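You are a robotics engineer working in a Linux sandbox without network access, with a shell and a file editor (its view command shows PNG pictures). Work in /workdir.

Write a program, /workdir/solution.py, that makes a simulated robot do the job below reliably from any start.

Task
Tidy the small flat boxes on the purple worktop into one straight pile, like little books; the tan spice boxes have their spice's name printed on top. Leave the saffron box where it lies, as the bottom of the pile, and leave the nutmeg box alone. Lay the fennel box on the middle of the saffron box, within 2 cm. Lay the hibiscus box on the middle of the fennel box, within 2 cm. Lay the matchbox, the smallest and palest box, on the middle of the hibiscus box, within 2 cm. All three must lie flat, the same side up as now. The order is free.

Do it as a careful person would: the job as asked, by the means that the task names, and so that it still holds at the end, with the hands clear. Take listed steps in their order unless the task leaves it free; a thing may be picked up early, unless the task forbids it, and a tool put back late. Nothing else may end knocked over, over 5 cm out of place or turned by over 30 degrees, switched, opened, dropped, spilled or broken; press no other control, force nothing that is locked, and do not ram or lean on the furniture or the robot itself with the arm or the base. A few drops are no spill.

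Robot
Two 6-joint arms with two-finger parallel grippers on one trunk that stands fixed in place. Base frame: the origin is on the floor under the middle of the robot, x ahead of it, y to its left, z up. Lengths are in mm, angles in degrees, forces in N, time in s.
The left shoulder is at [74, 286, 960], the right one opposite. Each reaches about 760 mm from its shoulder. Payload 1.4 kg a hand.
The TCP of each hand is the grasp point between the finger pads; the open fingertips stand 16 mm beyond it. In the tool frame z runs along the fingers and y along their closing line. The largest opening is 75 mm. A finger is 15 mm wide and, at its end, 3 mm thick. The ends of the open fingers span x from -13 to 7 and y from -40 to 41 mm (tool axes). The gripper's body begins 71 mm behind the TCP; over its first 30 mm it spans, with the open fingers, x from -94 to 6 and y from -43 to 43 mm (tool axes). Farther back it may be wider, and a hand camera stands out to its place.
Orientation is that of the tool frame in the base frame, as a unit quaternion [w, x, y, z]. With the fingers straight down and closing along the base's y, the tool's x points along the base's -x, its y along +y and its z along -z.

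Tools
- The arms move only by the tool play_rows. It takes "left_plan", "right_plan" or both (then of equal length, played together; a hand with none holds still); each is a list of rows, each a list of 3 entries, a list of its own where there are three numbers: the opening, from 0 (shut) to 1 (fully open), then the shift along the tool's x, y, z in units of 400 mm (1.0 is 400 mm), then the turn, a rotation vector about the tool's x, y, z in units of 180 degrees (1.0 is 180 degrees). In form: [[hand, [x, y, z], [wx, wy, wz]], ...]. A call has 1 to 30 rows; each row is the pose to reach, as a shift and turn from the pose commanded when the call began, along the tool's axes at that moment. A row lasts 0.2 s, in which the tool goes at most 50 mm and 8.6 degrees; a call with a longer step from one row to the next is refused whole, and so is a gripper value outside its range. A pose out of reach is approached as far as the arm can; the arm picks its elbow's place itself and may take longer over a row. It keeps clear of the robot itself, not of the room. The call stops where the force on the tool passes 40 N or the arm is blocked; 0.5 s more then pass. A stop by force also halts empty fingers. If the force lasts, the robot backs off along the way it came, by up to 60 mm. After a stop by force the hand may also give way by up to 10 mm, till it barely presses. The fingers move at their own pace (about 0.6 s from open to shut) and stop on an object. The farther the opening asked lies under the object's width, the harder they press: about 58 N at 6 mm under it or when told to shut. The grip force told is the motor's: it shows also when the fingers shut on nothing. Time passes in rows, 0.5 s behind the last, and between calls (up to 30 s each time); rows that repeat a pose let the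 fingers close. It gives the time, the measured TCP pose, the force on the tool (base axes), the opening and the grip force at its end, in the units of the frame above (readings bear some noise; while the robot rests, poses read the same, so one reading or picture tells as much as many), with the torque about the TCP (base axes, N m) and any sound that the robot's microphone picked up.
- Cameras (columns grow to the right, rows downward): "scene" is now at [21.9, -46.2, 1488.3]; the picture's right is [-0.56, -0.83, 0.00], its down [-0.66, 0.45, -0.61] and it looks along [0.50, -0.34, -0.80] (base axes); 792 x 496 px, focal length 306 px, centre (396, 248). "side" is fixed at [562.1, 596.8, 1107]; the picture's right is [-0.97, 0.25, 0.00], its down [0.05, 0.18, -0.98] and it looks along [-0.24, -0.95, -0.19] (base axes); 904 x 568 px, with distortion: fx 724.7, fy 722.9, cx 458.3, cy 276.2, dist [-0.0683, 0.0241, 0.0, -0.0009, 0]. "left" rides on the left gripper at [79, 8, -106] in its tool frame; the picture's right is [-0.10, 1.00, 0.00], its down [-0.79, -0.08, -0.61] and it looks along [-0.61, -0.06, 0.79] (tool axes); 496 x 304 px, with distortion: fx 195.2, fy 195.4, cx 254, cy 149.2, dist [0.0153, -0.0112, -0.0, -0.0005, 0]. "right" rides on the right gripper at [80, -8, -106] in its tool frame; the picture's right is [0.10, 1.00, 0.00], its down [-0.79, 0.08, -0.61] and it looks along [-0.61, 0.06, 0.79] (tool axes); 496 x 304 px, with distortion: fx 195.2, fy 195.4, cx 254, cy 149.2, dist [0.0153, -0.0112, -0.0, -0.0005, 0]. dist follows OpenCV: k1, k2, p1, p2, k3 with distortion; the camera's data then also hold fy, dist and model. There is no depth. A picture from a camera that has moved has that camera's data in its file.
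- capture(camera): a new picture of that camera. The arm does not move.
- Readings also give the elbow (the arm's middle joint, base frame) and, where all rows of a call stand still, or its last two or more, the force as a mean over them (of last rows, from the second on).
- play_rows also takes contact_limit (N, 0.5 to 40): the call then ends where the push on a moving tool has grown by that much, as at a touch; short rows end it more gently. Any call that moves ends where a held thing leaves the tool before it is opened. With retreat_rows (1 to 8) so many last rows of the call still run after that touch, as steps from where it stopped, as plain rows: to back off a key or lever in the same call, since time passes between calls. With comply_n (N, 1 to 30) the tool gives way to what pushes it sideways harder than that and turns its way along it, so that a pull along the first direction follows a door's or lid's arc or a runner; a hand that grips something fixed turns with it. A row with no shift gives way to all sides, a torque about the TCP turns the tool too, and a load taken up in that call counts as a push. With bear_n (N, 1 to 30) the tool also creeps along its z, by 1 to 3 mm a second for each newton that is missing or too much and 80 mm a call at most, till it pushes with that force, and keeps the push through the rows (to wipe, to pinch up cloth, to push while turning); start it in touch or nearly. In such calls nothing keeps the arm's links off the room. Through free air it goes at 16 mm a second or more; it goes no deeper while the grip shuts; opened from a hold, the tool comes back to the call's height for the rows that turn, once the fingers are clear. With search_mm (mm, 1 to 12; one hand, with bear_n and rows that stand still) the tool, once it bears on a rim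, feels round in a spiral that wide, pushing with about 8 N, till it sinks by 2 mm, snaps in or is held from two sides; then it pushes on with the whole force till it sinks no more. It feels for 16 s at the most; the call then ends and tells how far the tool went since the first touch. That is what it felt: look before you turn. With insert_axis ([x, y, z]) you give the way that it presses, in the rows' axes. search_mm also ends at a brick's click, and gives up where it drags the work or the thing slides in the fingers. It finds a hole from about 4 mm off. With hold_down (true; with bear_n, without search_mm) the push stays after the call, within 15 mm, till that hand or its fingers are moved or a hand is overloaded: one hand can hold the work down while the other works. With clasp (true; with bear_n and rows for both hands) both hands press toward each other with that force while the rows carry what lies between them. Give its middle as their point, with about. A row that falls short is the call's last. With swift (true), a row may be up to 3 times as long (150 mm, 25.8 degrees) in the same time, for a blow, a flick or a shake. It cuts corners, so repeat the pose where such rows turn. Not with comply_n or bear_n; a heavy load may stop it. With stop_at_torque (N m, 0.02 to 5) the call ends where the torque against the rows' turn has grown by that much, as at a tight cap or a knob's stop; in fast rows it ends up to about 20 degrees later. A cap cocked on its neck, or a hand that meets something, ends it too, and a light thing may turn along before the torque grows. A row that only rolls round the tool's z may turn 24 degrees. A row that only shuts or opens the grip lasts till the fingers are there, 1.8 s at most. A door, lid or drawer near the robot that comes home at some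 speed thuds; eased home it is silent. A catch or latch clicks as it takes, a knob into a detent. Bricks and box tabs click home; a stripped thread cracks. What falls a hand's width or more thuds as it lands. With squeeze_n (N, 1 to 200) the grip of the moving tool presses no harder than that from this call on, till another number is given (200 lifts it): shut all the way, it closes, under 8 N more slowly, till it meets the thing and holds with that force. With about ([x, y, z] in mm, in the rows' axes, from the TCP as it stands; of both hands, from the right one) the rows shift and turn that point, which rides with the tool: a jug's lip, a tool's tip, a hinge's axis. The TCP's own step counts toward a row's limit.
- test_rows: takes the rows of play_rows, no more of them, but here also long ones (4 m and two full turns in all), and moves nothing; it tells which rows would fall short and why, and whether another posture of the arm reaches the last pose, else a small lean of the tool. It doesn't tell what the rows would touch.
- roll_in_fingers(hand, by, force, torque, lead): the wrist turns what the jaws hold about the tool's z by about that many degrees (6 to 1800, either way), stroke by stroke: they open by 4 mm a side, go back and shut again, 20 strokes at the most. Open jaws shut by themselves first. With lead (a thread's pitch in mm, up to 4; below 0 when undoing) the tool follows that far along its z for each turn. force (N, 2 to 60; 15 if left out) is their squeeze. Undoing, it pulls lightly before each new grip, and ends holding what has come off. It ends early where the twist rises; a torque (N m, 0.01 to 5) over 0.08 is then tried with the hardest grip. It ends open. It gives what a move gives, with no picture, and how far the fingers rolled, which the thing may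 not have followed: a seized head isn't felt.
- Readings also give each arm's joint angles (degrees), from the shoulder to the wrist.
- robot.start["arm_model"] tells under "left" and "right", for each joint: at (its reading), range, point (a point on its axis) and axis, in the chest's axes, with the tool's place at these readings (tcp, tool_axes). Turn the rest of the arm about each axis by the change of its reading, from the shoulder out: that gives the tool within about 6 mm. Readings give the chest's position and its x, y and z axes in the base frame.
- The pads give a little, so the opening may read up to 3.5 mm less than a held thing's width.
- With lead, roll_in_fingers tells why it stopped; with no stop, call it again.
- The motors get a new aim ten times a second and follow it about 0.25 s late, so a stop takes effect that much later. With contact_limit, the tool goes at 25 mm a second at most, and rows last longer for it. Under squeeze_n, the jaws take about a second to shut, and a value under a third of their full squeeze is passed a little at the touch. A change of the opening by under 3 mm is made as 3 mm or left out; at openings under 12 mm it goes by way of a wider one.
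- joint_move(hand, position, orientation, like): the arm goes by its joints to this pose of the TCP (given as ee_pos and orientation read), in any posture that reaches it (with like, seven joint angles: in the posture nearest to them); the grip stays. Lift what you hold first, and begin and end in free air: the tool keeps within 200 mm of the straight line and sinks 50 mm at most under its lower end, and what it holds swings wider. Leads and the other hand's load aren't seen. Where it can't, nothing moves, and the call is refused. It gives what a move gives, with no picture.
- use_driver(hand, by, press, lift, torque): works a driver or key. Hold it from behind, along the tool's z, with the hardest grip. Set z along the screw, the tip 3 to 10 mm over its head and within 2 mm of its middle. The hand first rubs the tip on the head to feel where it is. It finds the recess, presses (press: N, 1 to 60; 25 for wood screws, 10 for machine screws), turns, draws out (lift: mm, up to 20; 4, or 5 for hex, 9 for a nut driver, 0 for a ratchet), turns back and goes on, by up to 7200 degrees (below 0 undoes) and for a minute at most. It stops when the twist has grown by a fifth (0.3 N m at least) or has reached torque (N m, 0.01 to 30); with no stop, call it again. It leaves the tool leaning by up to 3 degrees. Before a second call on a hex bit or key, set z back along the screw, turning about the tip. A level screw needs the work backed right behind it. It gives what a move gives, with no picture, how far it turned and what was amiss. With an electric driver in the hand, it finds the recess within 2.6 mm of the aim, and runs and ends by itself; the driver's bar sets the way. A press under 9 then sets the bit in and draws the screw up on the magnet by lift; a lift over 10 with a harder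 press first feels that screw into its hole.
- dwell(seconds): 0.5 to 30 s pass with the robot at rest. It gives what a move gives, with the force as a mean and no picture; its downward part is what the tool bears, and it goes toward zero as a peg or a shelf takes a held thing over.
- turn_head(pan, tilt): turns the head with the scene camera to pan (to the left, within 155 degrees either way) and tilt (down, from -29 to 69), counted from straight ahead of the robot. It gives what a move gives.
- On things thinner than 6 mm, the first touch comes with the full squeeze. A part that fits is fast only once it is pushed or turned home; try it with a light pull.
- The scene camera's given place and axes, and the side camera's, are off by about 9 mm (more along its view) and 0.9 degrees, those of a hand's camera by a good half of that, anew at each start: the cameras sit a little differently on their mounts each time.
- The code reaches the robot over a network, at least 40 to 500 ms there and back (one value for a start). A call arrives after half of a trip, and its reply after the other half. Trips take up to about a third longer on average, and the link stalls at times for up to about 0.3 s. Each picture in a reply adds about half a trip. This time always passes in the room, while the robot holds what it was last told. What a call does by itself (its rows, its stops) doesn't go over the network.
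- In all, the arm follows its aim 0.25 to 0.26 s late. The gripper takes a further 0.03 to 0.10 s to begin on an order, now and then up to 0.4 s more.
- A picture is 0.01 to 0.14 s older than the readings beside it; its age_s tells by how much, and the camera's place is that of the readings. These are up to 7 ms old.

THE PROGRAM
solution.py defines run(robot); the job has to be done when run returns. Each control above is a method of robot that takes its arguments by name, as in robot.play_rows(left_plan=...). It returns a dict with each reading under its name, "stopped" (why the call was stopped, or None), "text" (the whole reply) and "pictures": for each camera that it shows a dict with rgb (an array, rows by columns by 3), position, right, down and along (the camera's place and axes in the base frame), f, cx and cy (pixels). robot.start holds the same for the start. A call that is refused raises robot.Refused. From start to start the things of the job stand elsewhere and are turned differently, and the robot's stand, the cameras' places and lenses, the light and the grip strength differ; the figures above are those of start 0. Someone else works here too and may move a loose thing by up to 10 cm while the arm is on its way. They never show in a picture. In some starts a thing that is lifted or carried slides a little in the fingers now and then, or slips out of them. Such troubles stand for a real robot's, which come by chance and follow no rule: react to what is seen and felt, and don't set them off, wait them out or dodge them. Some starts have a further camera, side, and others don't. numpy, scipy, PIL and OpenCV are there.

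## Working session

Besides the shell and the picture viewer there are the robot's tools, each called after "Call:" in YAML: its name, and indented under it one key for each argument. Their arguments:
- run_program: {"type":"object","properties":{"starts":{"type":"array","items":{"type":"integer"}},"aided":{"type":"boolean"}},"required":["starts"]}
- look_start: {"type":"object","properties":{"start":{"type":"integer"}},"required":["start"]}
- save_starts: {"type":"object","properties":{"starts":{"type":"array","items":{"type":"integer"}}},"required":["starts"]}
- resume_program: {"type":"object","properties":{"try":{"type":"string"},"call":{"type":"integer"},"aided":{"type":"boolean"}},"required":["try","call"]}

Start 0 reads:
clock: 0.0
left_ee_pos: [269.2, 48.0, 998.1]
left_orientation: [0.003, 0.001, 1.0, -0.001]
left_contact_force: [-0.8, -1.1, -0.9]
left_wrist_torque: [0.01, 0.0, -0.02]
left_grip_width: 74.9
left_gripper_force: 0.0
left_joint angles: [45.0, 18.8, 0.0, 78.4, 82.5, 90.2, 44.9]
left_elbow: [135.1, 226.0, 1209.9]
right_ee_pos: [303.7, -251.5, 997.6]
right_orientation: [0.001, 0.001, 1.0, 0.004]
right_contact_force: [0.3, 0.1, 0.0]
right_wrist_torque: [0.03, 0.01, -0.01]
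right_grip_width: 74.9
right_gripper_force: 0.0
right_joint angles: [9.3, 4.1, 0.0, 96.3, 79.3, 89.5, 9.4]
right_elbow: [98.0, -293.9, 1222.8]
chest position: [0.0, 0.0, 960.0]
chest axes: [[1.0, -0.0002, 0.0], [0.0002, 1.0, 0.0], [0.0, 0.0, 1.0]]
head pan, tilt: [-34.3, 52.8]
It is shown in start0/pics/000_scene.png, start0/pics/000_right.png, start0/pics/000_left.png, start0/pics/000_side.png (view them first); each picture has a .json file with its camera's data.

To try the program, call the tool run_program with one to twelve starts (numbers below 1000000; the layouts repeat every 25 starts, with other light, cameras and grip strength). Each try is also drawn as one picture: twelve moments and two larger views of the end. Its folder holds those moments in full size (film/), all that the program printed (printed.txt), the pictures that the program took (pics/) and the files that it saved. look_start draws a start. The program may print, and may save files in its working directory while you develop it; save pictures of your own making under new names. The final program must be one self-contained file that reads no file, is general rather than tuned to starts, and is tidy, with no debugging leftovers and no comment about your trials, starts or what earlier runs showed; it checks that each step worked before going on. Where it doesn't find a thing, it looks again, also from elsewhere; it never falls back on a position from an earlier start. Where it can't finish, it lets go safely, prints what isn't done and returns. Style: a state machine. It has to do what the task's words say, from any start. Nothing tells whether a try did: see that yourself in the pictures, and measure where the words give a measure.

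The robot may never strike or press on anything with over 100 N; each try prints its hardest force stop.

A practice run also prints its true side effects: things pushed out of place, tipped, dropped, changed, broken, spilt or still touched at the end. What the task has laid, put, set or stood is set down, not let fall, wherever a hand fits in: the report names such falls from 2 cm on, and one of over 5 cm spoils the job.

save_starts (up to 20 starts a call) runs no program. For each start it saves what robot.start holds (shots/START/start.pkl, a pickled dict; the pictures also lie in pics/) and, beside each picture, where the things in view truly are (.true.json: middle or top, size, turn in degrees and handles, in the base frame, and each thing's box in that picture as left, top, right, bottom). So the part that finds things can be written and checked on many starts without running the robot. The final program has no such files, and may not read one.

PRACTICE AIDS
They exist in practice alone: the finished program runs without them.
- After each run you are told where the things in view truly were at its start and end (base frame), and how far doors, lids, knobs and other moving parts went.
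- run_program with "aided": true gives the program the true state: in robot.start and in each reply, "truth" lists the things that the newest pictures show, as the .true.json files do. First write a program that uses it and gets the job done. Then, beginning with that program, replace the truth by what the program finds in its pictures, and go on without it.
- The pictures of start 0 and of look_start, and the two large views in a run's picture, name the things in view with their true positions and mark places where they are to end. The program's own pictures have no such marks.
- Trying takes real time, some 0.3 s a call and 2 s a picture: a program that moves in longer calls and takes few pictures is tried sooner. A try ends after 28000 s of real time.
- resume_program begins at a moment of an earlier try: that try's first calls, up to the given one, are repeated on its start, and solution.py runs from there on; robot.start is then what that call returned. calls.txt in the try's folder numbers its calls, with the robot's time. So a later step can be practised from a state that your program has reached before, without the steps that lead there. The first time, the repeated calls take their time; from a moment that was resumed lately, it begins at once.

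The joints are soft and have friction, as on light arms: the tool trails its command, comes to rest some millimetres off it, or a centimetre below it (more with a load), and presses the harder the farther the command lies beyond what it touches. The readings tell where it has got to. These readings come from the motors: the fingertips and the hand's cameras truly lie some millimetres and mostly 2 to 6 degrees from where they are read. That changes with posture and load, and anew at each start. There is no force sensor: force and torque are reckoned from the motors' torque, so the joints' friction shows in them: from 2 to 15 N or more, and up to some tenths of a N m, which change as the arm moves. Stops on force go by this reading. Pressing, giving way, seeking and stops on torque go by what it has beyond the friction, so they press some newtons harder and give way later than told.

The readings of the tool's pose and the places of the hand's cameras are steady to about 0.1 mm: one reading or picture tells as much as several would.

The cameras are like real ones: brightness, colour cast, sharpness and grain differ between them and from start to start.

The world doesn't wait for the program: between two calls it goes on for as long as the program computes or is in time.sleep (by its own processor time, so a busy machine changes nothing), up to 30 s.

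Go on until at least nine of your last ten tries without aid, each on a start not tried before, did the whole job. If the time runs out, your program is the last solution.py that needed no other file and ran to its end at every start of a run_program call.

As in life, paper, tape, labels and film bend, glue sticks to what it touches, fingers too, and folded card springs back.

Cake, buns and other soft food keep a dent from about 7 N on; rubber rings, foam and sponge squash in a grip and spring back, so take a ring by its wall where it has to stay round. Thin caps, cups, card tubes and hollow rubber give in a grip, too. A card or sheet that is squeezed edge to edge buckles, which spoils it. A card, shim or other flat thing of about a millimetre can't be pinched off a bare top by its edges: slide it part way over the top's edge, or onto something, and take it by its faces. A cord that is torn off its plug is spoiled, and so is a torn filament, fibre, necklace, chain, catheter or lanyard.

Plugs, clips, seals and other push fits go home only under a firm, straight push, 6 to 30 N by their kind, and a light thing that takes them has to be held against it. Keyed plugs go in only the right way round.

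```bash
cd /workdir; ls -laR . | head -50; cat start0/pics/*.json; nproc; free -g; python3 -V; python3 -c "import cv2, scipy, numpy, PIL; print(cv2.__version__, scipy.__version__, numpy.__version__, PIL.__version__)"; pip list 2>/dev/null
```

```text
.:
total 16
drwxr-xr-x  4 agent agent 4096 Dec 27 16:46 .
drwxr-xr-x 22 root  root  4096 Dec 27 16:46 ..
drwxr-xr-x  2 agent agent 4096 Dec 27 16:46 pics
drwxr-xr-x  3 agent agent 4096 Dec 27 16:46 start0

./pics:
total 8
drwxr-xr-x 2 agent agent 4096 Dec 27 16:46 .
drwxr-xr-x 4 agent agent 4096 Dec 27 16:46 ..

./start0:
total 12
drwxr-xr-x 3 agent agent 4096 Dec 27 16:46 .
drwxr-xr-x 4 agent agent 4096 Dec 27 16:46 ..
drwxr-xr-x 2 agent agent 4096 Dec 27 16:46 pics

./start0/pics:
total 1884
drwxr-xr-x 2 agent agent   4096 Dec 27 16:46 .
drwxr-xr-x 3 agent agent   4096 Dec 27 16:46 ..
-rw-r--r-- 1 agent agent    272 Jan  1  1970 000_left.json
-rw-r--r-- 1 agent agent 273266 Jan  1  1970 000_left.png
-rw-r--r-- 1 agent agent    273 Jan  1  1970 000_right.json
-rw-r--r-- 1 agent agent 258896 Jan  1  1970 000_right.png
-rw-r--r-- 1 agent agent    192 Jan  1  1970 000_scene.json
-rw-r--r-- 1 agent agent 624432 Jan  1  1970 000_scene.png
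-rw-r--r-- 1 agent agent    270 Jan  1  1970 000_side.json
-rw-r--r-- 1 agent agent 739452 Jan  1  1970 000_side.png
{"position": [188.9, 56.4, 1103.0], "right": [0.0997, 0.995, 0.0001], "down": [0.7832, -0.0785, 0.6168], "along": [0.6137, -0.0614, -0.7872], "f": 195.2, "cx": 254.0, "cy": 149.2, "fy": 195.4, "dist": [0.0153, -0.0112, -0.0, -0.0005, 0], "model": "radial", "age_s": 0.048}{"position": [223.2, -259.8, 1103.2], "right": [-0.0961, 0.9953, 0.0093], "down": [0.7862, 0.0702, 0.614], "along": [0.6104, 0.0663, -0.7892], "f": 195.2, "cx": 254.0, "cy": 149.2, "fy": 195.4, "dist": [0.0153, -0.0112, -0.0, -0.0005, 0], "model": "radial", "age_s": 0.036}{"position": [21.9, -46.2, 1488.3], "right": [-0.5632, -0.8263, 0.0], "down": [-0.6578, 0.4484, -0.6051], "along": [0.5, -0.3408, -0.7961], "f": 306.4, "cx": 396.0, "cy": 248.0, "age_s": 0.02}{"position": [562.1, 596.8, 1107.0], "right": [-0.9685, 0.2489, 0.0], "down": [0.0475, 0.185, -0.9816], "along": [-0.2444, -0.9507, -0.191], "f": 724.7, "cx": 458.3, "cy": 276.2, "fy": 722.9, "dist": [-0.0683, 0.0241, 0.0, -0.0009, 0], "model": "radial", "age_s": 0.047}2
               total        used        free      shared  buff/cache   available
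Mem:               3           0           3           0           0           3
Swap:              0           0           0
Python 3.13.15
4.12.0 1.16.1 2.3.5 12.3.0
```

View /workdir/start0/pics/000_scene.png

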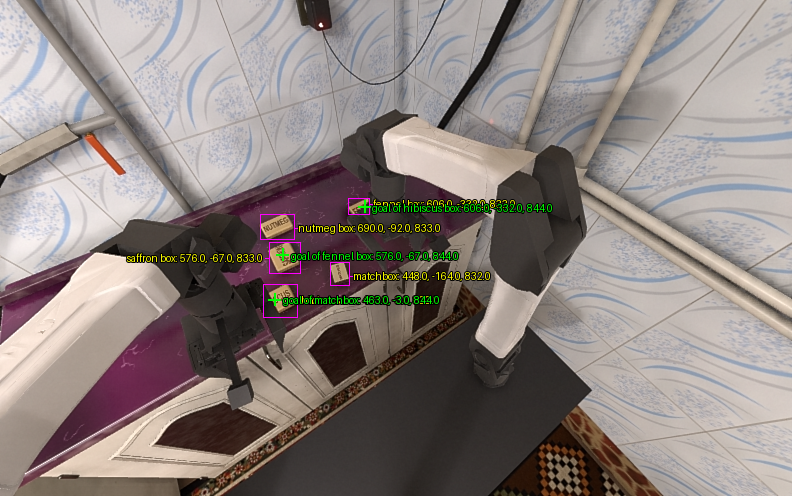

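View /workdir/start0/pics/000_right.png

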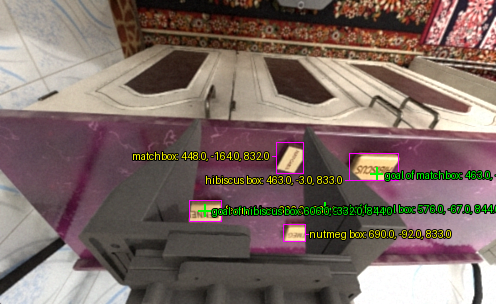

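View /workdir/start0/pics/000_left.png

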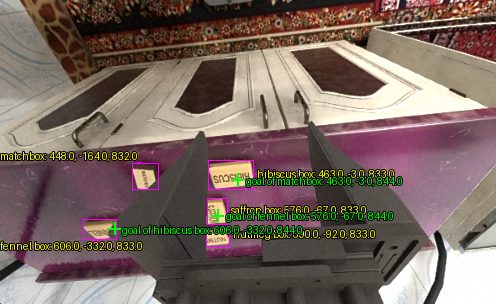

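View /workdir/start0/pics/000_side.png

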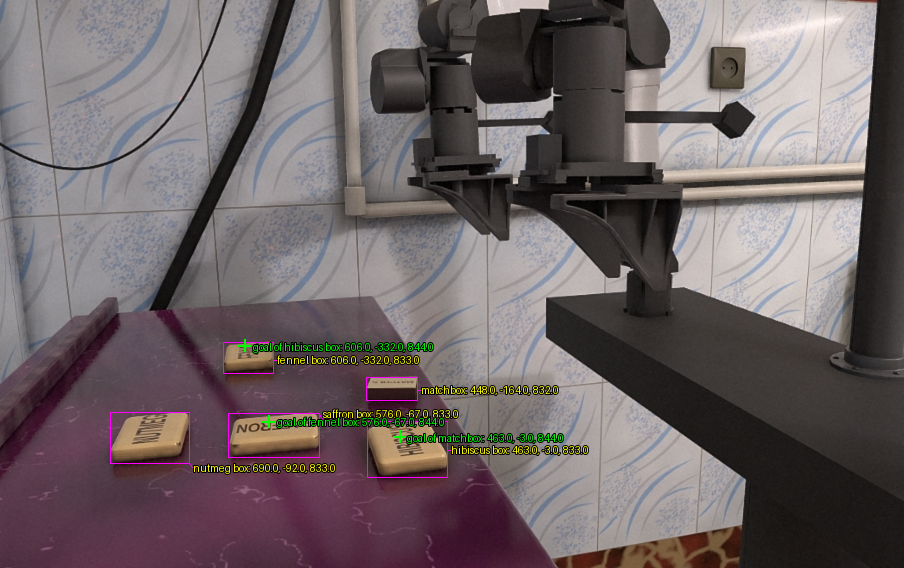

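Call:
save_starts:
  starts: [0,1,2,3,4,5,6,7,8,9,10,11,12,13,14]

```text
shots/0: start.pkl, pics/000_scene.true.json, pics/000_right.true.json, pics/000_left.true.json, pics/000_side.true.json
shots/1: start.pkl, pics/000_scene.true.json, pics/000_right.true.json, pics/000_left.true.json, pics/000_side.true.json
shots/2: start.pkl, pics/000_scene.true.json, pics/000_right.true.json, pics/000_left.true.json, pics/000_side.true.json
shots/3: start.pkl, pics/000_scene.true.json, pics/000_right.true.json, pics/000_left.true.json, pics/000_side.true.json
shots/4: start.pkl, pics/000_scene.true.json, pics/000_right.true.json, pics/000_left.true.json, pics/000_side.true.json
shots/5: start.pkl, pics/000_scene.true.json, pics/000_right.true.json, pics/000_left.true.json, pics/000_side.true.json
shots/6: start.pkl, pics/000_scene.true.json, pics/000_right.true.json, pics/000_left.true.json, pics/000_side.true.json
shots/7: start.pkl, pics/000_scene.true.json, pics/000_right.true.json, pics/000_left.true.json, pics/000_side.true.json
shots/8: start.pkl, pics/000_scene.true.json, pics/000_right.true.json, pics/000_left.true.json, pics/000_side.true.json
shots/9: start.pkl, pics/000_scene.true.json, pics/000_right.true.json, pics/000_left.true.json, pics/000_side.true.json
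shots/10: start.pkl, pics/000_scene.true.json, pics/000_right.true.json, pics/000_left.true.json, pics/000_side.true.json
shots/11: start.pkl, pics/000_scene.true.json, pics/000_right.true.json, pics/000_left.true.json, pics/000_side.true.json
shots/12: start.pkl, pics/000_scene.true.json, pics/000_right.true.json, pics/000_left.true.json, pics/000_side.true.json
shots/13: start.pkl, pics/000_scene.true.json, pics/000_right.true.json, pics/000_left.true.json, pics/000_side.true.json
shots/14: start.pkl, pics/000_scene.true.json, pics/000_right.true.json, pics/000_left.true.json, pics/000_side.true.json
```

```bash
cd /workdir; ls shots/0 shots/0/pics; cat shots/0/pics/000_scene.true.json; echo; python3 -c "
import pickle, pprint, numpy as np
d=pickle.load(open('shots/0/start.pkl','rb'))
for k,v in d.items():
    if k=='pictures':
        for c,p in v.items():
            print(c,{a:(b if a!='rgb' else (b.shape,b.dtype)) for a,b in p.items()})
    else:
        print(k, ':'); pprint.pprint(v, width=200)
"
```

```text
shots/0:
pics
start.pkl

shots/0/pics:
000_left.json
000_left.png
000_left.true.json
000_right.json
000_right.png
000_right.true.json
000_scene.json
000_scene.png
000_scene.true.json
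000_side.json
000_side.png
000_side.true.json
{"time_s": 0.0, "things": [{"name": "fennel box", "centre": [606.0, -332.0, 833.0], "size": [80.0, 60.0, 16.0], "yaw": -90.0, "tilt": 0, "foot_top_z": [825.0, 841.0], "box": [348, 198, 369, 214]}, {"name": "saffron box", "centre": [576.0, -67.0, 833.0], "size": [80.0, 60.0, 16.0], "yaw": -2.0, "tilt": 0, "foot_top_z": [825.0, 841.0], "box": [269, 242, 300, 273]}, {"name": "hibiscus box", "centre": [463.0, -3.0, 833.0], "size": [80.0, 60.0, 16.0], "yaw": -90.0, "tilt": 0, "foot_top_z": [825.0, 841.0], "box": [263, 284, 297, 317]}, {"name": "matchbox", "centre": [448.0, -164.0, 832.0], "size": [53.0, 36.0, 14.0], "yaw": -15.0, "tilt": 0, "foot_top_z": [825.0, 839.0], "box": [330, 262, 349, 285]}, {"name": "nutmeg box", "centre": [690.0, -92.0, 833.0], "size": [80.0, 60.0, 16.0], "yaw": -90.0, "tilt": 0, "foot_top_z": [825.0, 841.0], "box": [260, 214, 294, 239]}]}
stopped :
None
text :
('clock: 0.0\n'
 'left_ee_pos: [269.2, 48.0, 998.1]\n'
 'left_orientation: [0.003, 0.001, 1.0, -0.001]\n'
 'left_contact_force: [-0.8, -1.1, -0.9]\n'
 'left_wrist_torque: [0.01, 0.0, -0.02]\n'
 'left_grip_width: 74.9\n'
 'left_gripper_force: 0.0\n'
 'left_joint angles: [45.0, 18.8, 0.0, 78.4, 82.5, 90.2, 44.9]\n'
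 'left_elbow: [135.1, 226.0, 1209.9]\n'
 'right_ee_pos: [303.7, -251.5, 997.6]\n'
 'right_orientation: [0.001, 0.001, 1.0, 0.004]\n'
 'right_contact_force: [0.3, 0.1, 0.0]\n'
 'right_wrist_torque: [0.03, 0.01, -0.01]\n'
 'right_grip_width: 74.9\n'
 'right_gripper_force: 0.0\n'
 'right_joint angles: [9.3, 4.1, 0.0, 96.3, 79.3, 89.5, 9.4]\n'
 'right_elbow: [98.0, -293.9, 1222.8]\n'
 'chest position: [0.0, 0.0, 960.0]\n'
 'chest axes: [[1.0, -0.0002, 0.0], [0.0002, 1.0, 0.0], [0.0, 0.0, 1.0]]\n'
 'head pan, tilt: [-34.3, 52.8]')
clock :
0.0
left_ee_pos :
[269.2, 48.0, 998.1]
left_orientation :
[0.003, 0.001, 1.0, -0.001]
left_contact_force :
[-0.8, -1.1, -0.9]
left_wrist_torque :
[0.01, 0.0, -0.02]
left_grip_width :
74.9
left_gripper_force :
0.0
left_joint angles :
[45.0, 18.8, 0.0, 78.4, 82.5, 90.2, 44.9]
left_elbow :
[135.1, 226.0, 1209.9]
right_ee_pos :
[303.7, -251.5, 997.6]
right_orientation :
[0.001, 0.001, 1.0, 0.004]
right_contact_force :
[0.3, 0.1, 0.0]
right_wrist_torque :
[0.03, 0.01, -0.01]
right_grip_width :
74.9
right_gripper_force :
0.0
right_joint angles :
[9.3, 4.1, 0.0, 96.3, 79.3, 89.5, 9.4]
right_elbow :
[98.0, -293.9, 1222.8]
chest position :
[0.0, 0.0, 960.0]
chest axes :
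[[1.0, -0.0002, 0.0], [0.0002, 1.0, 0.0], [0.0, 0.0, 1.0]]
head pan, tilt :
[-34.3, 52.8]
scene {'position': array([  21.9,  -46.2, 1488.3]), 'right': array([-0.5632, -0.8263,  0.    ]), 'down': array([-0.6578,  0.4484, -0.6051]), 'along': array([ 0.5   , -0.3408, -0.7961]), 'f': 306.4, 'cx': 396.0, 'cy': 248.0, 'age_s': 0.02, 'rgb': ((496, 792, 3), dtype('uint8'))}
right {'position': array([ 223.2, -259.8, 1103.2]), 'right': array([-0.0961,  0.9953,  0.0093]), 'down': array([0.7862, 0.0702, 0.614 ]), 'along': array([ 0.6104,  0.0663, -0.7892]), 'f': 195.2, 'cx': 254.0, 'cy': 149.2, 'fy': 195.4, 'dist': array([ 0.0153, -0.0112, -0.    , -0.0005,  0.    ]), 'model': 'radial', 'age_s': 0.036, 'rgb': ((304, 496, 3), dtype('uint8'))}
left {'position': array([ 188.9,   56.4, 1103. ]), 'right': array([9.97e-02, 9.95e-01, 1.00e-04]), 'down': array([ 0.7832, -0.0785,  0.6168]), 'along': array([ 0.6137, -0.0614, -0.7872]), 'f': 195.2, 'cx': 254.0, 'cy': 149.2, 'fy': 195.4, 'dist': array([ 0.0153, -0.0112, -0.    , -0.0005,  0.    ]), 'model': 'radial', 'age_s': 0.048, 'rgb': ((304, 496, 3), dtype('uint8'))}
side {'position': array([ 562.1,  596.8, 1107. ]), 'right': array([-0.9685,  0.2489,  0.    ]), 'down': array([ 0.0475,  0.185 , -0.9816]), 'along': array([-0.2444, -0.9507, -0.191 ]), 'f': 724.7, 'cx': 458.3, 'cy': 276.2, 'fy': 722.9, 'dist': array([-0.0683,  0.0241,  0.    , -0.0009,  0.    ]), 'model': 'radial', 'age_s': 0.047, 'rgb': ((568, 904, 3), dtype('uint8'))}
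arm_model :
{'left': {'at': [44.97, 18.85, 0.0, 78.36, 82.47, 90.23, 44.85],
          'axis': [[0.0, 0.0, -1.0], [0.7068, 0.7075, 0.0], [0.0, 0.0, 0.0], [0.7068, 0.7075, 0.0], [0.7068, 0.7075, 0.0], [0.7074, -0.7067, 0.0056], [-0.0067, 0.0012, 1.0]],
          'point': [[60.0, 300.0, -40.9], [74.1, 285.8, 0.0], [74.1, 285.8, 0.0], [134.5, 225.6, 249.8], [311.8, 48.5, 278.6], [340.0, 20.3, 204.8], [312.3, 48.1, 169.3]],
          'range': [[-148.0, 173.0], [-88.0, 118.0], [0.0, 0.0], [2.0, 175.0], [-88.0, 88.0], [2.0, 178.0], [-118.0, 118.0]],
          'slides': [False, False, False, False, False, False, False],
          'tcp': [269.2, 48.1, 38.0],
          'tool_axes': [[-1.0, 0.0021, -0.0067], [0.0021, 1.0, -0.0011], [0.0067, -0.0012, -1.0]]},
 'right': {'at': [9.33, 4.13, 0.0, 96.34, 79.3, 89.52, 9.4],
           'axis': [[0.0, 0.0, 1.0], [-0.1621, 0.9868, 0.0], [0.0, 0.0, 0.0], [-0.1621, 0.9868, 0.0], [-0.1621, 0.9868, 0.0], [-0.9868, -0.1621, -0.004], [0.0026, 0.0089, -1.0]],
           'point': [[60.0, -300.0, -40.9], [79.7, -296.7, 0.0], [79.7, -296.7, 0.0], [98.5, -293.7, 263.3], [347.0, -252.8, 277.8], [386.3, -246.4, 203.9], [347.4, -252.5, 168.5]],
           'range': [[-148.0, 173.0], [-88.0, 118.0], [0.0, 0.0], [2.0, 175.0], [-88.0, 88.0], [2.0, 178.0], [-118.0, 118.0]],
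           'slides': [False, False, False, False, False, False, False],
           'tcp': [303.7, -251.3, 37.4],
           'tool_axes': [[-1.0, 0.0012, -0.0026], [0.0012, 1.0, 0.0089], [0.0026, 0.0089, -1.0]]}}
```

```bash
cd /workdir; python3 -c "
import pickle, json, numpy as np
for s in range(15):
    d=pickle.load(open(f'shots/{s}/start.pkl','rb'))
    T={}
    for c in d['pictures']:
        for t in json.load(open(f'shots/{s}/pics/000_{c}.true.json'))['things']: T[t['name']]=t
    print(s, list(d['pictures']), d['left_ee_pos'], d['left_orientation'], d['right_ee_pos'],d['right_orientation'], d['head pan, tilt'], d['chest position'], d['pictures']['scene']['position'], d['pictures']['scene']['f'], d['pictures']['left']['f'],d['pictures']['left']['rgb'].shape,d['pictures']['scene']['rgb'].shape)
    for n,t in sorted(T.items()): print('    ',n,t['centre'],t['size'],t['yaw'],t['foot_top_z'])
"
python3 -c "
from PIL import Image
ims=[Image.open(f'/workdir/shots/{s}/pics/000_scene.png') for s in range(15)]
for k in range(0,15,6):
    W=Image.new('RGB',(792*2,496*3))
    for i,im in enumerate(ims[k:k+6]): W.paste(im,((i%2)*792,(i//2)*496))
    W.save(f'/tmp/m{k}.png')
"
```

```text
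0 ['scene', 'right', 'left', 'side'] [269.2, 48.0, 998.1] [0.003, 0.001, 1.0, -0.001] [303.7, -251.5, 997.6] [0.001, 0.001, 1.0, 0.004] [-34.3, 52.8] [0.0, 0.0, 960.0] [  21.9  -46.2 1488.3] 306.4 195.2 (304, 496, 3) (496, 792, 3)
     fennel box [606.0, -332.0, 833.0] [80.0, 60.0, 16.0] -90.0 [825.0, 841.0]
     hibiscus box [463.0, -3.0, 833.0] [80.0, 60.0, 16.0] -90.0 [825.0, 841.0]
     matchbox [448.0, -164.0, 832.0] [53.0, 36.0, 14.0] -15.0 [825.0, 839.0]
     nutmeg box [690.0, -92.0, 833.0] [80.0, 60.0, 16.0] -90.0 [825.0, 841.0]
     saffron box [576.0, -67.0, 833.0] [80.0, 60.0, 16.0] -2.0 [825.0, 841.0]
1 ['scene', 'right', 'left', 'side'] [319.0, 280.4, 997.2] [-0.001, 0.001, 1.0, 0.004] [305.2, -388.6, 994.4] [-0.003, 0.003, 1.0, -0.005] [13.6, 51.5] [0.1, 0.1, 960.0] [  35.2   19.6 1490.1] 381.4 195.2 (304, 496, 3) (496, 792, 3)
     fennel box [451.0, 41.0, 833.0] [80.0, 60.0, 16.0] -90.0 [825.0, 841.0]
     hibiscus box [398.0, 211.0, 833.0] [80.0, 60.0, 16.0] -90.0 [825.0, 841.0]
     matchbox [476.0, 152.0, 832.0] [53.0, 36.0, 14.0] -164.0 [825.0, 839.0]
     nutmeg box [640.0, 155.0, 833.0] [80.0, 60.0, 16.0] -90.0 [825.0, 841.0]
     saffron box [580.0, 260.0, 833.0] [80.0, 60.0, 16.0] -19.0 [825.0, 841.0]
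2 ['scene', 'right', 'left', 'side'] [284.0, 275.0, 1019.0] [0.007, 0.001, 1.0, -0.004] [397.2, -302.7, 884.9] [0.001, 0.0, 1.0, -0.003] [35.4, 52.9] [0.1, -0.0, 960.1] [  20.8   47.4 1488. ] 352.3 195.2 (304, 496, 3) (496, 792, 3)
     fennel box [359.0, 89.0, 833.0] [80.0, 60.0, 16.0] -90.0 [825.0, 841.0]
     hibiscus box [424.0, 402.0, 833.0] [80.0, 60.0, 16.0] -90.0 [825.0, 841.0]
     matchbox [439.0, 260.0, 832.0] [53.0, 36.0, 14.0] 158.0 [825.0, 839.0]
     nutmeg box [590.0, 222.0, 833.0] [80.0, 60.0, 16.0] -90.0 [825.0, 841.0]
     saffron box [537.0, 122.0, 833.0] [80.0, 60.0, 16.0] -35.0 [825.0, 841.0]
3 ['scene', 'right', 'left', 'side'] [263.6, 74.3, 997.9] [0.003, 0.002, 1.0, 0.0] [235.7, -490.8, 995.8] [-0.002, 0.001, 1.0, -0.005] [11.6, 62.4] [0.1, -0.1, 959.9] [  22.3   14.  1475.5] 376.8 195.2 (304, 496, 3) (496, 792, 3)
     fennel box [417.0, -196.0, 833.0] [80.0, 60.0, 16.0] -90.0 [825.0, 841.0]
     hibiscus box [427.0, 89.0, 833.0] [80.0, 60.0, 16.0] -90.0 [825.0, 841.0]
     matchbox [411.0, -27.0, 832.0] [53.0, 36.0, 14.0] 65.0 [825.0, 839.0]
     nutmeg box [590.0, 22.0, 833.0] [80.0, 60.0, 16.0] -90.0 [825.0, 841.0]
     saffron box [515.0, -132.0, 833.0] [80.0, 60.0, 16.0] -153.0 [825.0, 841.0]
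4 ['scene', 'right', 'left', 'side'] [260.1, 80.5, 998.0] [0.0, 0.001, 1.0, -0.005] [321.9, -227.0, 997.2] [0.0, -0.001, 1.0, 0.003] [-17.5, 45.0] [-0.0, 0.0, 960.0] [  40.2  -27.2 1500. ] 297.4 195.2 (304, 496, 3) (496, 792, 3)
     fennel box [439.0, -231.0, 833.0] [80.0, 60.0, 16.0] -90.0 [825.0, 841.0]
     hibiscus box [489.0, 11.0, 833.0] [80.0, 60.0, 16.0] -90.0 [825.0, 841.0]
     matchbox [406.0, 6.0, 832.0] [53.0, 36.0, 14.0] 0.0 [825.0, 839.0]
     nutmeg box [640.0, -88.0, 833.0] [80.0, 60.0, 16.0] -90.0 [825.0, 841.0]
     saffron box [480.0, -94.0, 833.0] [80.0, 60.0, 16.0] -69.0 [825.0, 841.0]
5 ['scene', 'right', 'left', 'side'] [305.6, 302.6, 995.7] [0.0, -0.001, 1.0, 0.003] [278.5, -311.1, 996.6] [-0.006, -0.004, 1.0, 0.004] [-2.3, 47.8] [0.2, -0.1, 960.1] [  41.5   -3.6 1495.7] 328.4 195.2 (304, 496, 3) (496, 792, 3)
     fennel box [547.0, -407.0, 833.0] [80.0, 60.0, 16.0] -90.0 [825.0, 841.0]
     hibiscus box [379.0, -45.0, 833.0] [80.0, 60.0, 16.0] -90.0 [825.0, 841.0]
     matchbox [453.0, -168.0, 832.0] [53.0, 36.0, 14.0] 133.0 [825.0, 839.0]
     nutmeg box [640.0, -150.0, 833.0] [80.0, 60.0, 16.0] -90.0 [825.0, 841.0]
     saffron box [534.0, -152.0, 833.0] [80.0, 60.0, 16.0] -85.0 [825.0, 841.0]
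6 ['scene', 'right', 'left', 'side'] [275.6, 185.4, 1033.1] [-0.004, 0.001, 1.0, -0.003] [276.1, -444.3, 995.0] [0.0, 0.001, 1.0, -0.006] [-3.3, 53.4] [-0.0, 0.1, 960.0] [  35.2   -4.6 1487.3] 310.0 195.2 (304, 496, 3) (496, 792, 3)
     fennel box [600.0, -101.0, 833.0] [80.0, 60.0, 16.0] -90.0 [825.0, 841.0]
     hibiscus box [522.0, 181.0, 833.0] [80.0, 60.0, 16.0] -90.0 [825.0, 841.0]
     matchbox [432.0, 82.0, 832.0] [53.0, 36.0, 14.0] 99.0 [825.0, 839.0]
     saffron box [569.0, 24.0, 833.0] [80.0, 60.0, 16.0] 9.0 [825.0, 841.0]
7 ['scene', 'right', 'left', 'side'] [306.3, 129.0, 998.0] [-0.002, 0.002, 1.0, -0.003] [274.3, -451.2, 996.0] [0.001, 0.002, 1.0, -0.004] [-10.4, 65.4] [-0.1, 0.1, 959.8] [  18.4  -11.8 1472. ] 368.6 195.2 (304, 496, 3) (496, 792, 3)
     fennel box [567.0, -146.0, 833.0] [80.0, 60.0, 16.0] -90.0 [825.0, 841.0]
     hibiscus box [424.0, 226.0, 833.0] [80.0, 60.0, 16.0] -90.0 [825.0, 841.0]
     matchbox [422.0, 74.0, 832.0] [53.0, 36.0, 14.0] 155.0 [825.0, 839.0]
     nutmeg box [690.0, 34.0, 833.0] [80.0, 60.0, 16.0] -90.0 [825.0, 841.0]
     saffron box [509.0, -29.0, 833.0] [80.0, 60.0, 16.0] 178.0 [825.0, 841.0]
8 ['scene', 'right', 'left', 'side'] [305.1, 131.6, 997.4] [-0.002, 0.003, 1.0, -0.003] [305.2, -133.2, 997.1] [0.0, -0.001, 1.0, 0.004] [-2.4, 50.2] [-0.1, 0.0, 959.9] [  38.9   -3.5 1492. ] 334.5 195.2 (304, 496, 3) (496, 792, 3)
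     fennel box [589.0, -155.0, 833.0] [80.0, 60.0, 16.0] -90.0 [825.0, 841.0]
     hibiscus box [446.0, 156.0, 833.0] [80.0, 60.0, 16.0] -90.0 [825.0, 841.0]
     matchbox [401.0, 52.0, 832.0] [53.0, 36.0, 14.0] -27.0 [825.0, 839.0]
     saffron box [560.0, 97.0, 833.0] [80.0, 60.0, 16.0] 2.0 [825.0, 841.0]
9 ['scene', 'right', 'left', 'side'] [300.7, 146.1, 997.2] [0.002, 0.002, 1.0, 0.004] [273.9, -445.7, 995.6] [0.0, 0.001, 1.0, -0.007] [-4.4, 59.5] [0.1, 0.1, 959.9] [  27.5   -5.7 1479.2] 357.6 195.2 (304, 496, 3) (496, 792, 3)
     fennel box [536.0, -177.0, 833.0] [80.0, 60.0, 16.0] -90.0 [825.0, 841.0]
     hibiscus box [486.0, 270.0, 833.0] [80.0, 60.0, 16.0] -90.0 [825.0, 841.0]
     matchbox [401.0, 33.0, 832.0] [53.0, 36.0, 14.0] -112.0 [825.0, 839.0]
     nutmeg box [695.0, 80.0, 833.0] [80.0, 60.0, 16.0] -90.0 [825.0, 841.0]
     saffron box [546.0, 31.0, 833.0] [80.0, 60.0, 16.0] -175.0 [825.0, 841.0]
10 ['scene', 'right', 'left', 'side'] [272.2, 28.3, 998.2] [0.004, 0.002, 1.0, 0.0] [295.6, -261.1, 997.3] [0.003, 0.0, 1.0, 0.004] [-19.1, 53.5] [-0.0, 0.1, 960.0] [  30.7  -26.6 1487.2] 324.9 195.2 (304, 496, 3) (496, 792, 3)
     fennel box [550.0, -272.0, 833.0] [80.0, 60.0, 16.0] -90.0 [825.0, 841.0]
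     hibiscus box [463.0, -17.0, 833.0] [80.0, 60.0, 16.0] -90.0 [825.0, 841.0]
     matchbox [428.0, -292.0, 832.0] [53.0, 36.0, 14.0] 162.0 [825.0, 839.0]
     nutmeg box [690.0, -146.0, 833.0] [80.0, 60.0, 16.0] -90.0 [825.0, 841.0]
     saffron box [587.0, -111.0, 833.0] [80.0, 60.0, 16.0] 92.0 [825.0, 841.0]
11 ['scene', 'right', 'left', 'side'] [283.6, 176.9, 997.1] [0.002, 0.002, 1.0, 0.002] [278.1, -439.8, 995.9] [-0.001, 0.0, 1.0, -0.005] [19.3, 58.0] [-0.1, -0.1, 960.0] [  25.4   24.9 1481. ] 405.9 195.2 (304, 496, 3) (496, 792, 3)
     fennel box [498.0, -128.0, 833.0] [80.0, 60.0, 16.0] -90.0 [825.0, 841.0]
     hibiscus box [561.0, 183.0, 833.0] [80.0, 60.0, 16.0] -90.0 [825.0, 841.0]
     matchbox [382.0, 100.0, 832.0] [53.0, 36.0, 14.0] -75.0 [825.0, 839.0]
     nutmeg box [640.0, 75.0, 833.0] [80.0, 60.0, 16.0] -90.0 [825.0, 841.0]
     saffron box [492.0, 50.0, 833.0] [80.0, 60.0, 16.0] -16.0 [825.0, 841.0]
12 ['scene', 'right', 'left', 'side'] [271.3, 34.1, 998.2] [0.004, 0.002, 1.0, 0.001] [325.5, -222.3, 997.3] [0.001, 0.0, 1.0, 0.003] [-11.0, 61.1] [0.0, -0.1, 960.0] [  24.3  -13.7 1477.1] 395.9 195.2 (304, 496, 3) (496, 792, 3)
     fennel box [461.0, -193.0, 833.0] [80.0, 60.0, 16.0] -90.0 [825.0, 841.0]
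     hibiscus box [516.0, 27.0, 833.0] [80.0, 60.0, 16.0] -90.0 [825.0, 841.0]
     matchbox [404.0, -90.0, 832.0] [53.0, 36.0, 14.0] 66.0 [825.0, 839.0]
     nutmeg box [640.0, -183.0, 833.0] [80.0, 60.0, 16.0] -90.0 [825.0, 841.0]
     saffron box [610.0, -289.0, 833.0] [80.0, 60.0, 16.0] -117.0 [825.0, 841.0]
13 ['scene', 'right', 'left', 'side'] [296.4, 262.0, 1028.0] [0.001, -0.001, 1.0, 0.003] [398.6, -302.5, 884.4] [0.004, 0.0, 1.0, -0.003] [10.8, 45.7] [0.2, 0.0, 959.8] [  42.    16.9 1498.9] 357.2 195.2 (304, 496, 3) (496, 792, 3)
     fennel box [411.0, -46.0, 833.0] [80.0, 60.0, 16.0] -90.0 [825.0, 841.0]
     hibiscus box [544.0, 409.0, 833.0] [80.0, 60.0, 16.0] -90.0 [825.0, 841.0]
     matchbox [476.0, 277.0, 832.0] [53.0, 36.0, 14.0] -91.0 [825.0, 839.0]
     nutmeg box [640.0, 205.0, 833.0] [80.0, 60.0, 16.0] -90.0 [825.0, 841.0]
     saffron box [541.0, 180.0, 833.0] [80.0, 60.0, 16.0] -34.0 [825.0, 841.0]
14 ['scene', 'right', 'left', 'side'] [262.2, 72.4, 997.4] [-0.002, 0.003, 1.0, -0.004] [247.5, -481.5, 995.6] [-0.001, 0.003, 1.0, -0.006] [-4.3, 56.9] [0.1, 0.1, 960.1] [  30.8   -5.8 1482.5] 383.0 195.2 (304, 496, 3) (496, 792, 3)
     fennel box [430.0, -310.0, 833.0] [80.0, 60.0, 16.0] -90.0 [825.0, 841.0]
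     hibiscus box [508.0, 164.0, 833.0] [80.0, 60.0, 16.0] -90.0 [825.0, 841.0]
     matchbox [512.0, -100.0, 832.0] [53.0, 36.0, 14.0] -152.0 [825.0, 839.0]
     nutmeg box [640.0, -43.0, 833.0] [80.0, 60.0, 16.0] -90.0 [825.0, 841.0]
     saffron box [516.0, 69.0, 833.0] [80.0, 60.0, 16.0] -10.0 [825.0, 841.0]
```

View /tmp/m0.png

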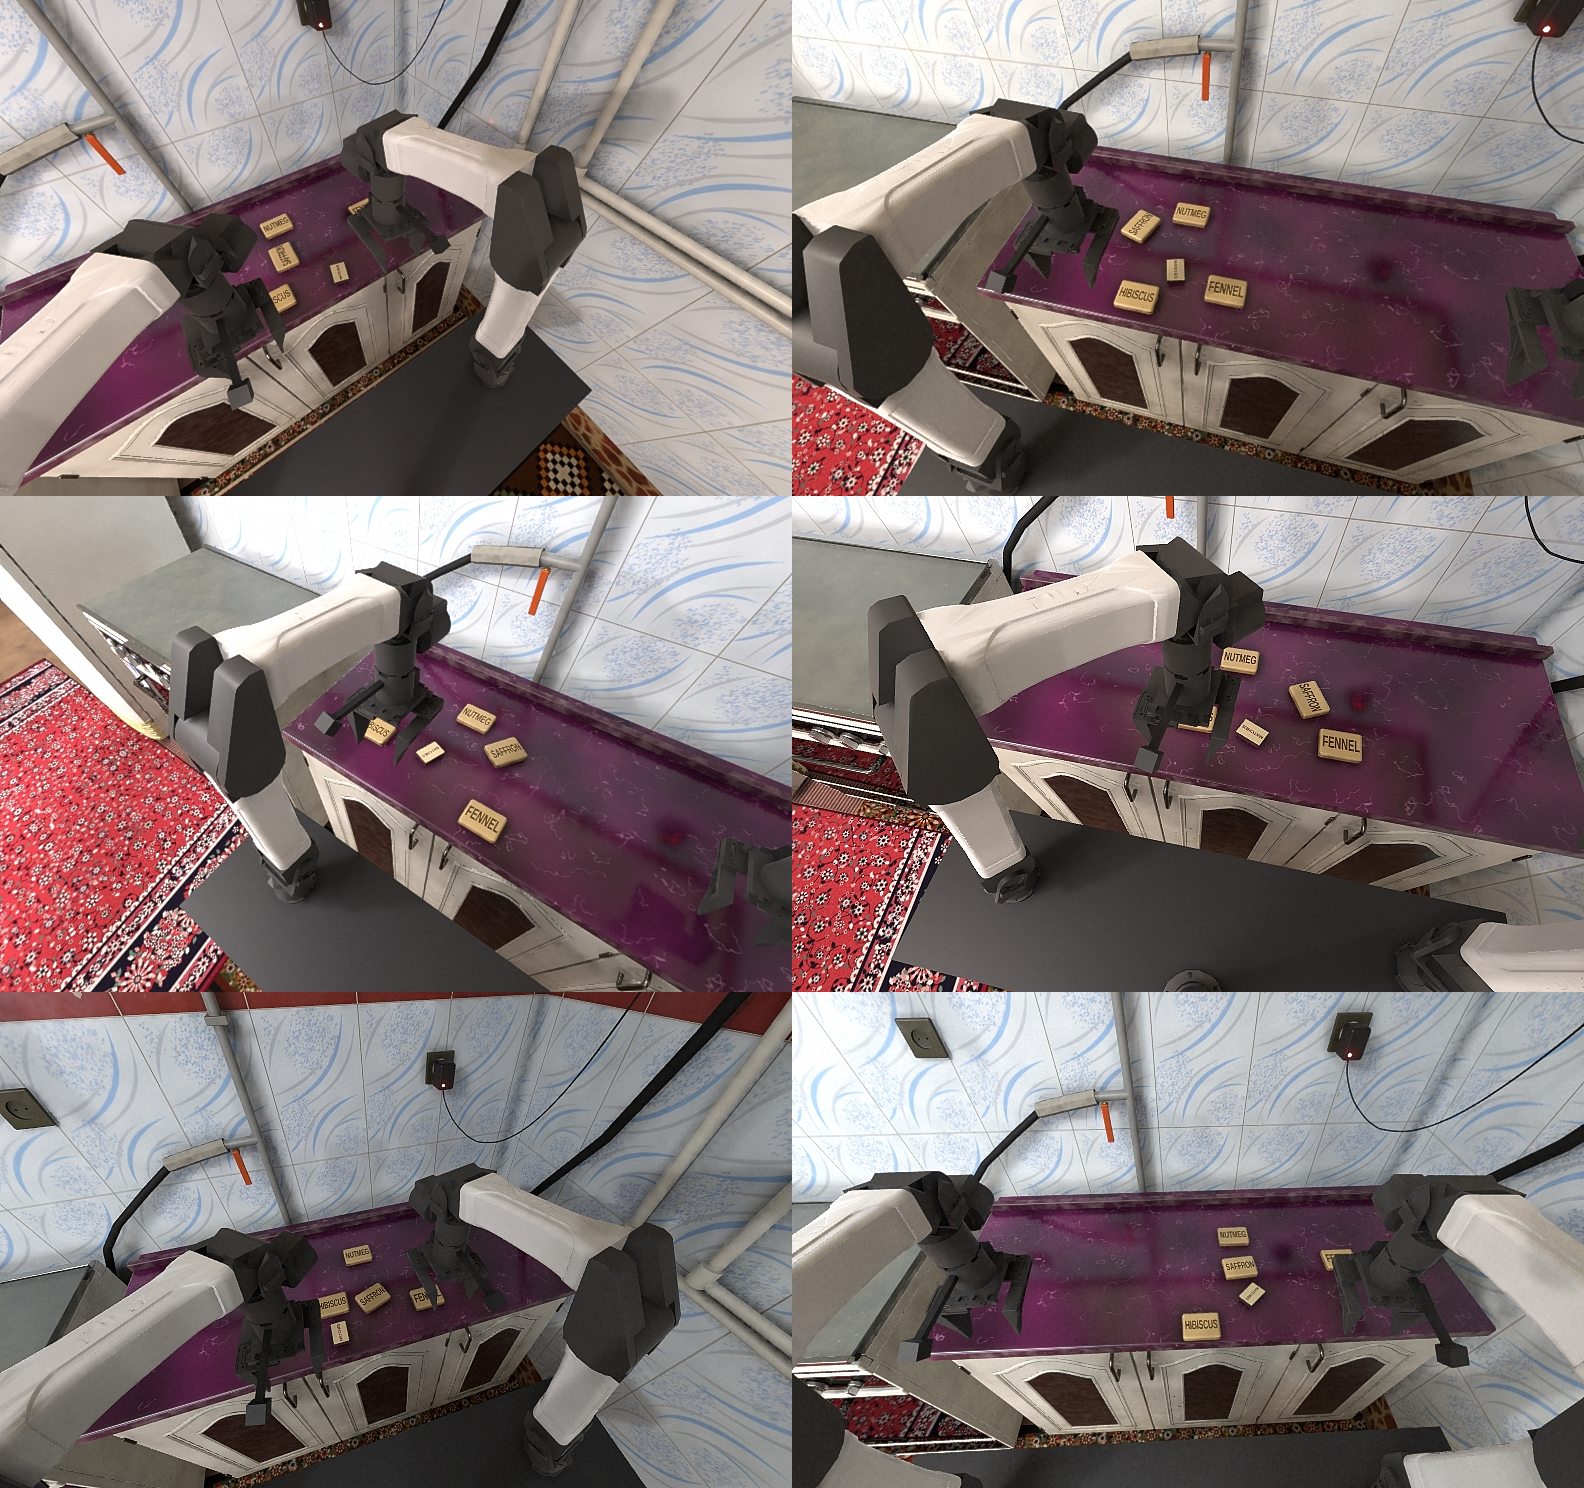

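View /tmp/m6.png

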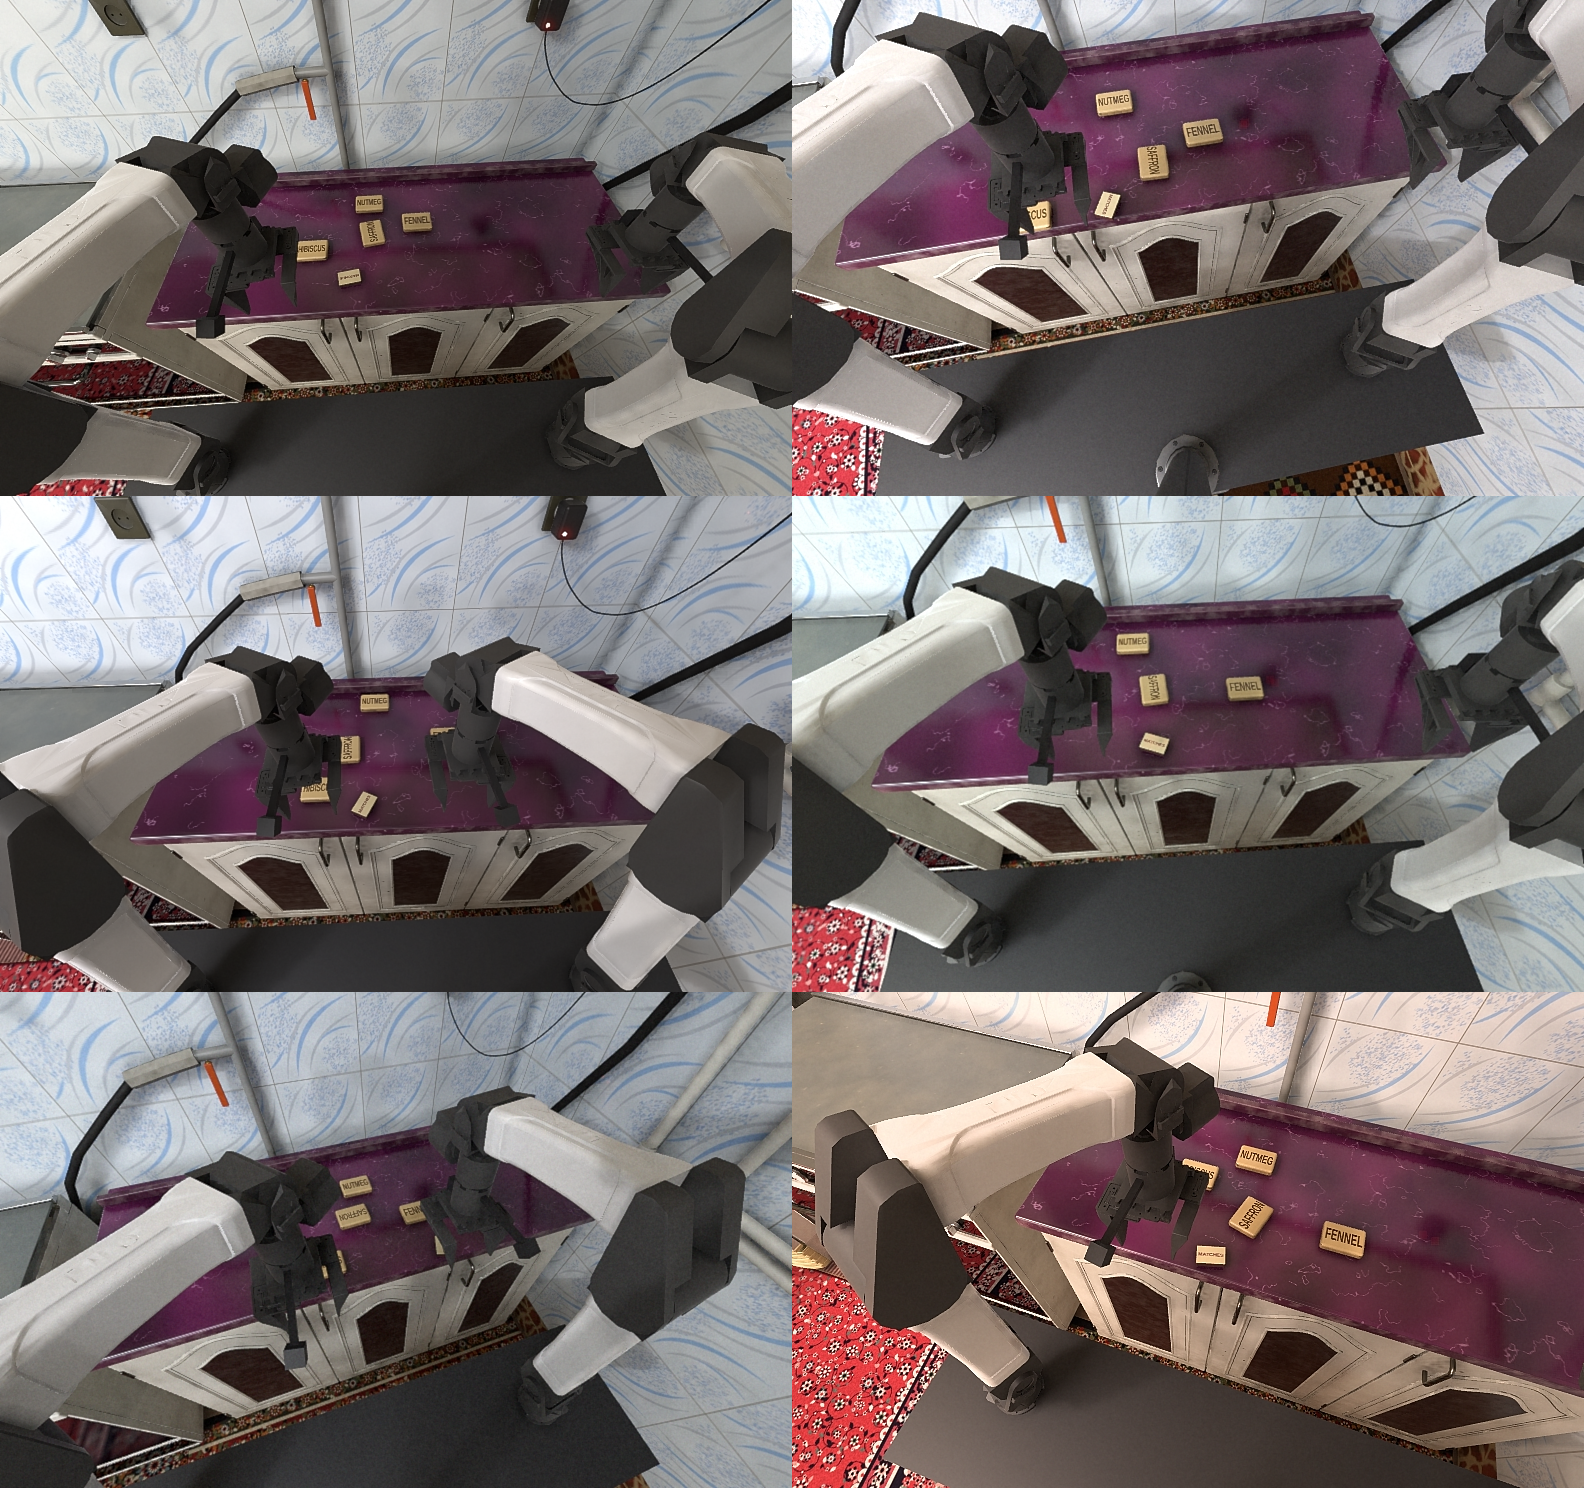

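```bash
mkdir -p /workdir/dev; cd /workdir/dev; cat > kin.py <<'EOF'
import numpy as np, pickle, json
from scipy.spatial.transform import Rotation as Rot
class Arm:
    def __init__(s, start, side):
        m=start['arm_model'][side]; k=[0,1,3,4,5,6]
        s.at=np.radians(m['at'])[k]; s.ax=np.array(m['axis'])[k]; s.ax/=np.linalg.norm(s.ax,axis=1)[:,None]
        s.pt=np.array(m['point'])[k]+start['chest position']; s.rng=np.radians(m['range'])[k]
        s.p0=np.array(m['tcp'])+start['chest position']; s.R0=Rot.from_matrix(np.array(m['tool_axes']).T).as_matrix()
    def fk(s,q):
        R=np.eye(3); t=np.zeros(3); A=[];P=[]
        for a,p,d in zip(s.ax,s.pt,q-s.at):
            A.append(R@a); P.append(R@p+t)
            r=Rot.from_rotvec(a*d).as_matrix()
            t=R@(p-r@p)+t; R=R@r
        return R@s.p0+t, R@s.R0, np.array(A), np.array(P)
if __name__=='__main__':
    for st in (0,1,2,7):
      d=pickle.load(open(f'../shots/{st}/start.pkl','rb'))
      for side in ('left','right'):
        a=Arm(d,side)
        p,R,A,P=a.fk(np.radians([0,0,90,90,90,0]))
        np.set_printoptions(precision=3,suppress=True,linewidth=200)
        print(side,p,R.T.ravel()); 
        if st==0: print(A,P)
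EOF
python3 kin.py
python3 -c "
from PIL import Image
import json
W=Image.new('RGB',(1500,600))
k=0
for s,c in [(1,'scene'),(1,'right'),(1,'left'),(4,'left'),(4,'right'),(2,'left')]:
    im=Image.open(f'/workdir/shots/{s}/pics/000_{c}.png')
    if c=='scene': im=im.crop((300,190,465,330)).resize((496,304),Image.BICUBIC)
    W.paste(im,((k%3)*500,(k//3)*304)); k+=1
W.save('/tmp/a.png')
"
```

```text
left [ 281.056  300.006 1043.669] [-1.  0. -0.  0.  1. -0.  0. -0. -1.]
[[ 0.  0. -1.]
 [ 0.  1.  0.]
 [ 0.  1. -0.]
 [ 0.  1.  0.]
 [ 1. -0.  0.]
 [-0.  0.  1.]] [[  60.     300.     919.1  ]
 [  80.011  299.919  960.   ]
 [  80.006  300.018 1223.955]
 [ 325.009  300.028 1283.979]
 [ 364.477  300.008 1209.957]
 [ 325.035  299.957 1174.677]]
right [ 280.978 -300.038 1043.718] [-1. -0.  0. -0.  1. -0. -0. -0. -1.]
[[ 0.  0.  1.]
 [ 0.  1.  0.]
 [ 0.  1. -0.]
 [ 0.  1. -0.]
 [-1.  0.  0.]
 [-0. -0. -1.]] [[  60.    -300.     919.1  ]
 [  79.974 -299.937  960.   ]
 [  80.    -300.025 1223.987]
 [ 325.015 -299.952 1284.011]
 [ 364.536 -300.008 1209.952]
 [ 325.02  -300.016 1174.709]]
left [ 281.151  300.042 1043.753] [-1.  0. -0.  0.  1.  0.  0.  0. -1.]
right [ 281.111 -299.94  1043.691] [-1.  0.  0.  0.  1. -0. -0. -0. -1.]
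left [ 281.08   300.044 1043.832] [-1.  0. -0.  0.  1. -0.  0. -0. -1.]
right [ 281.059 -300.017 1043.831] [-1.  0. -0.  0.  1. -0.  0. -0. -1.]
left [ 280.877  300.136 1043.554] [-1. -0. -0. -0.  1. -0.  0. -0. -1.]
right [ 280.926 -299.918 1043.463] [-1. -0.  0. -0.  1.  0. -0.  0. -1.]
```

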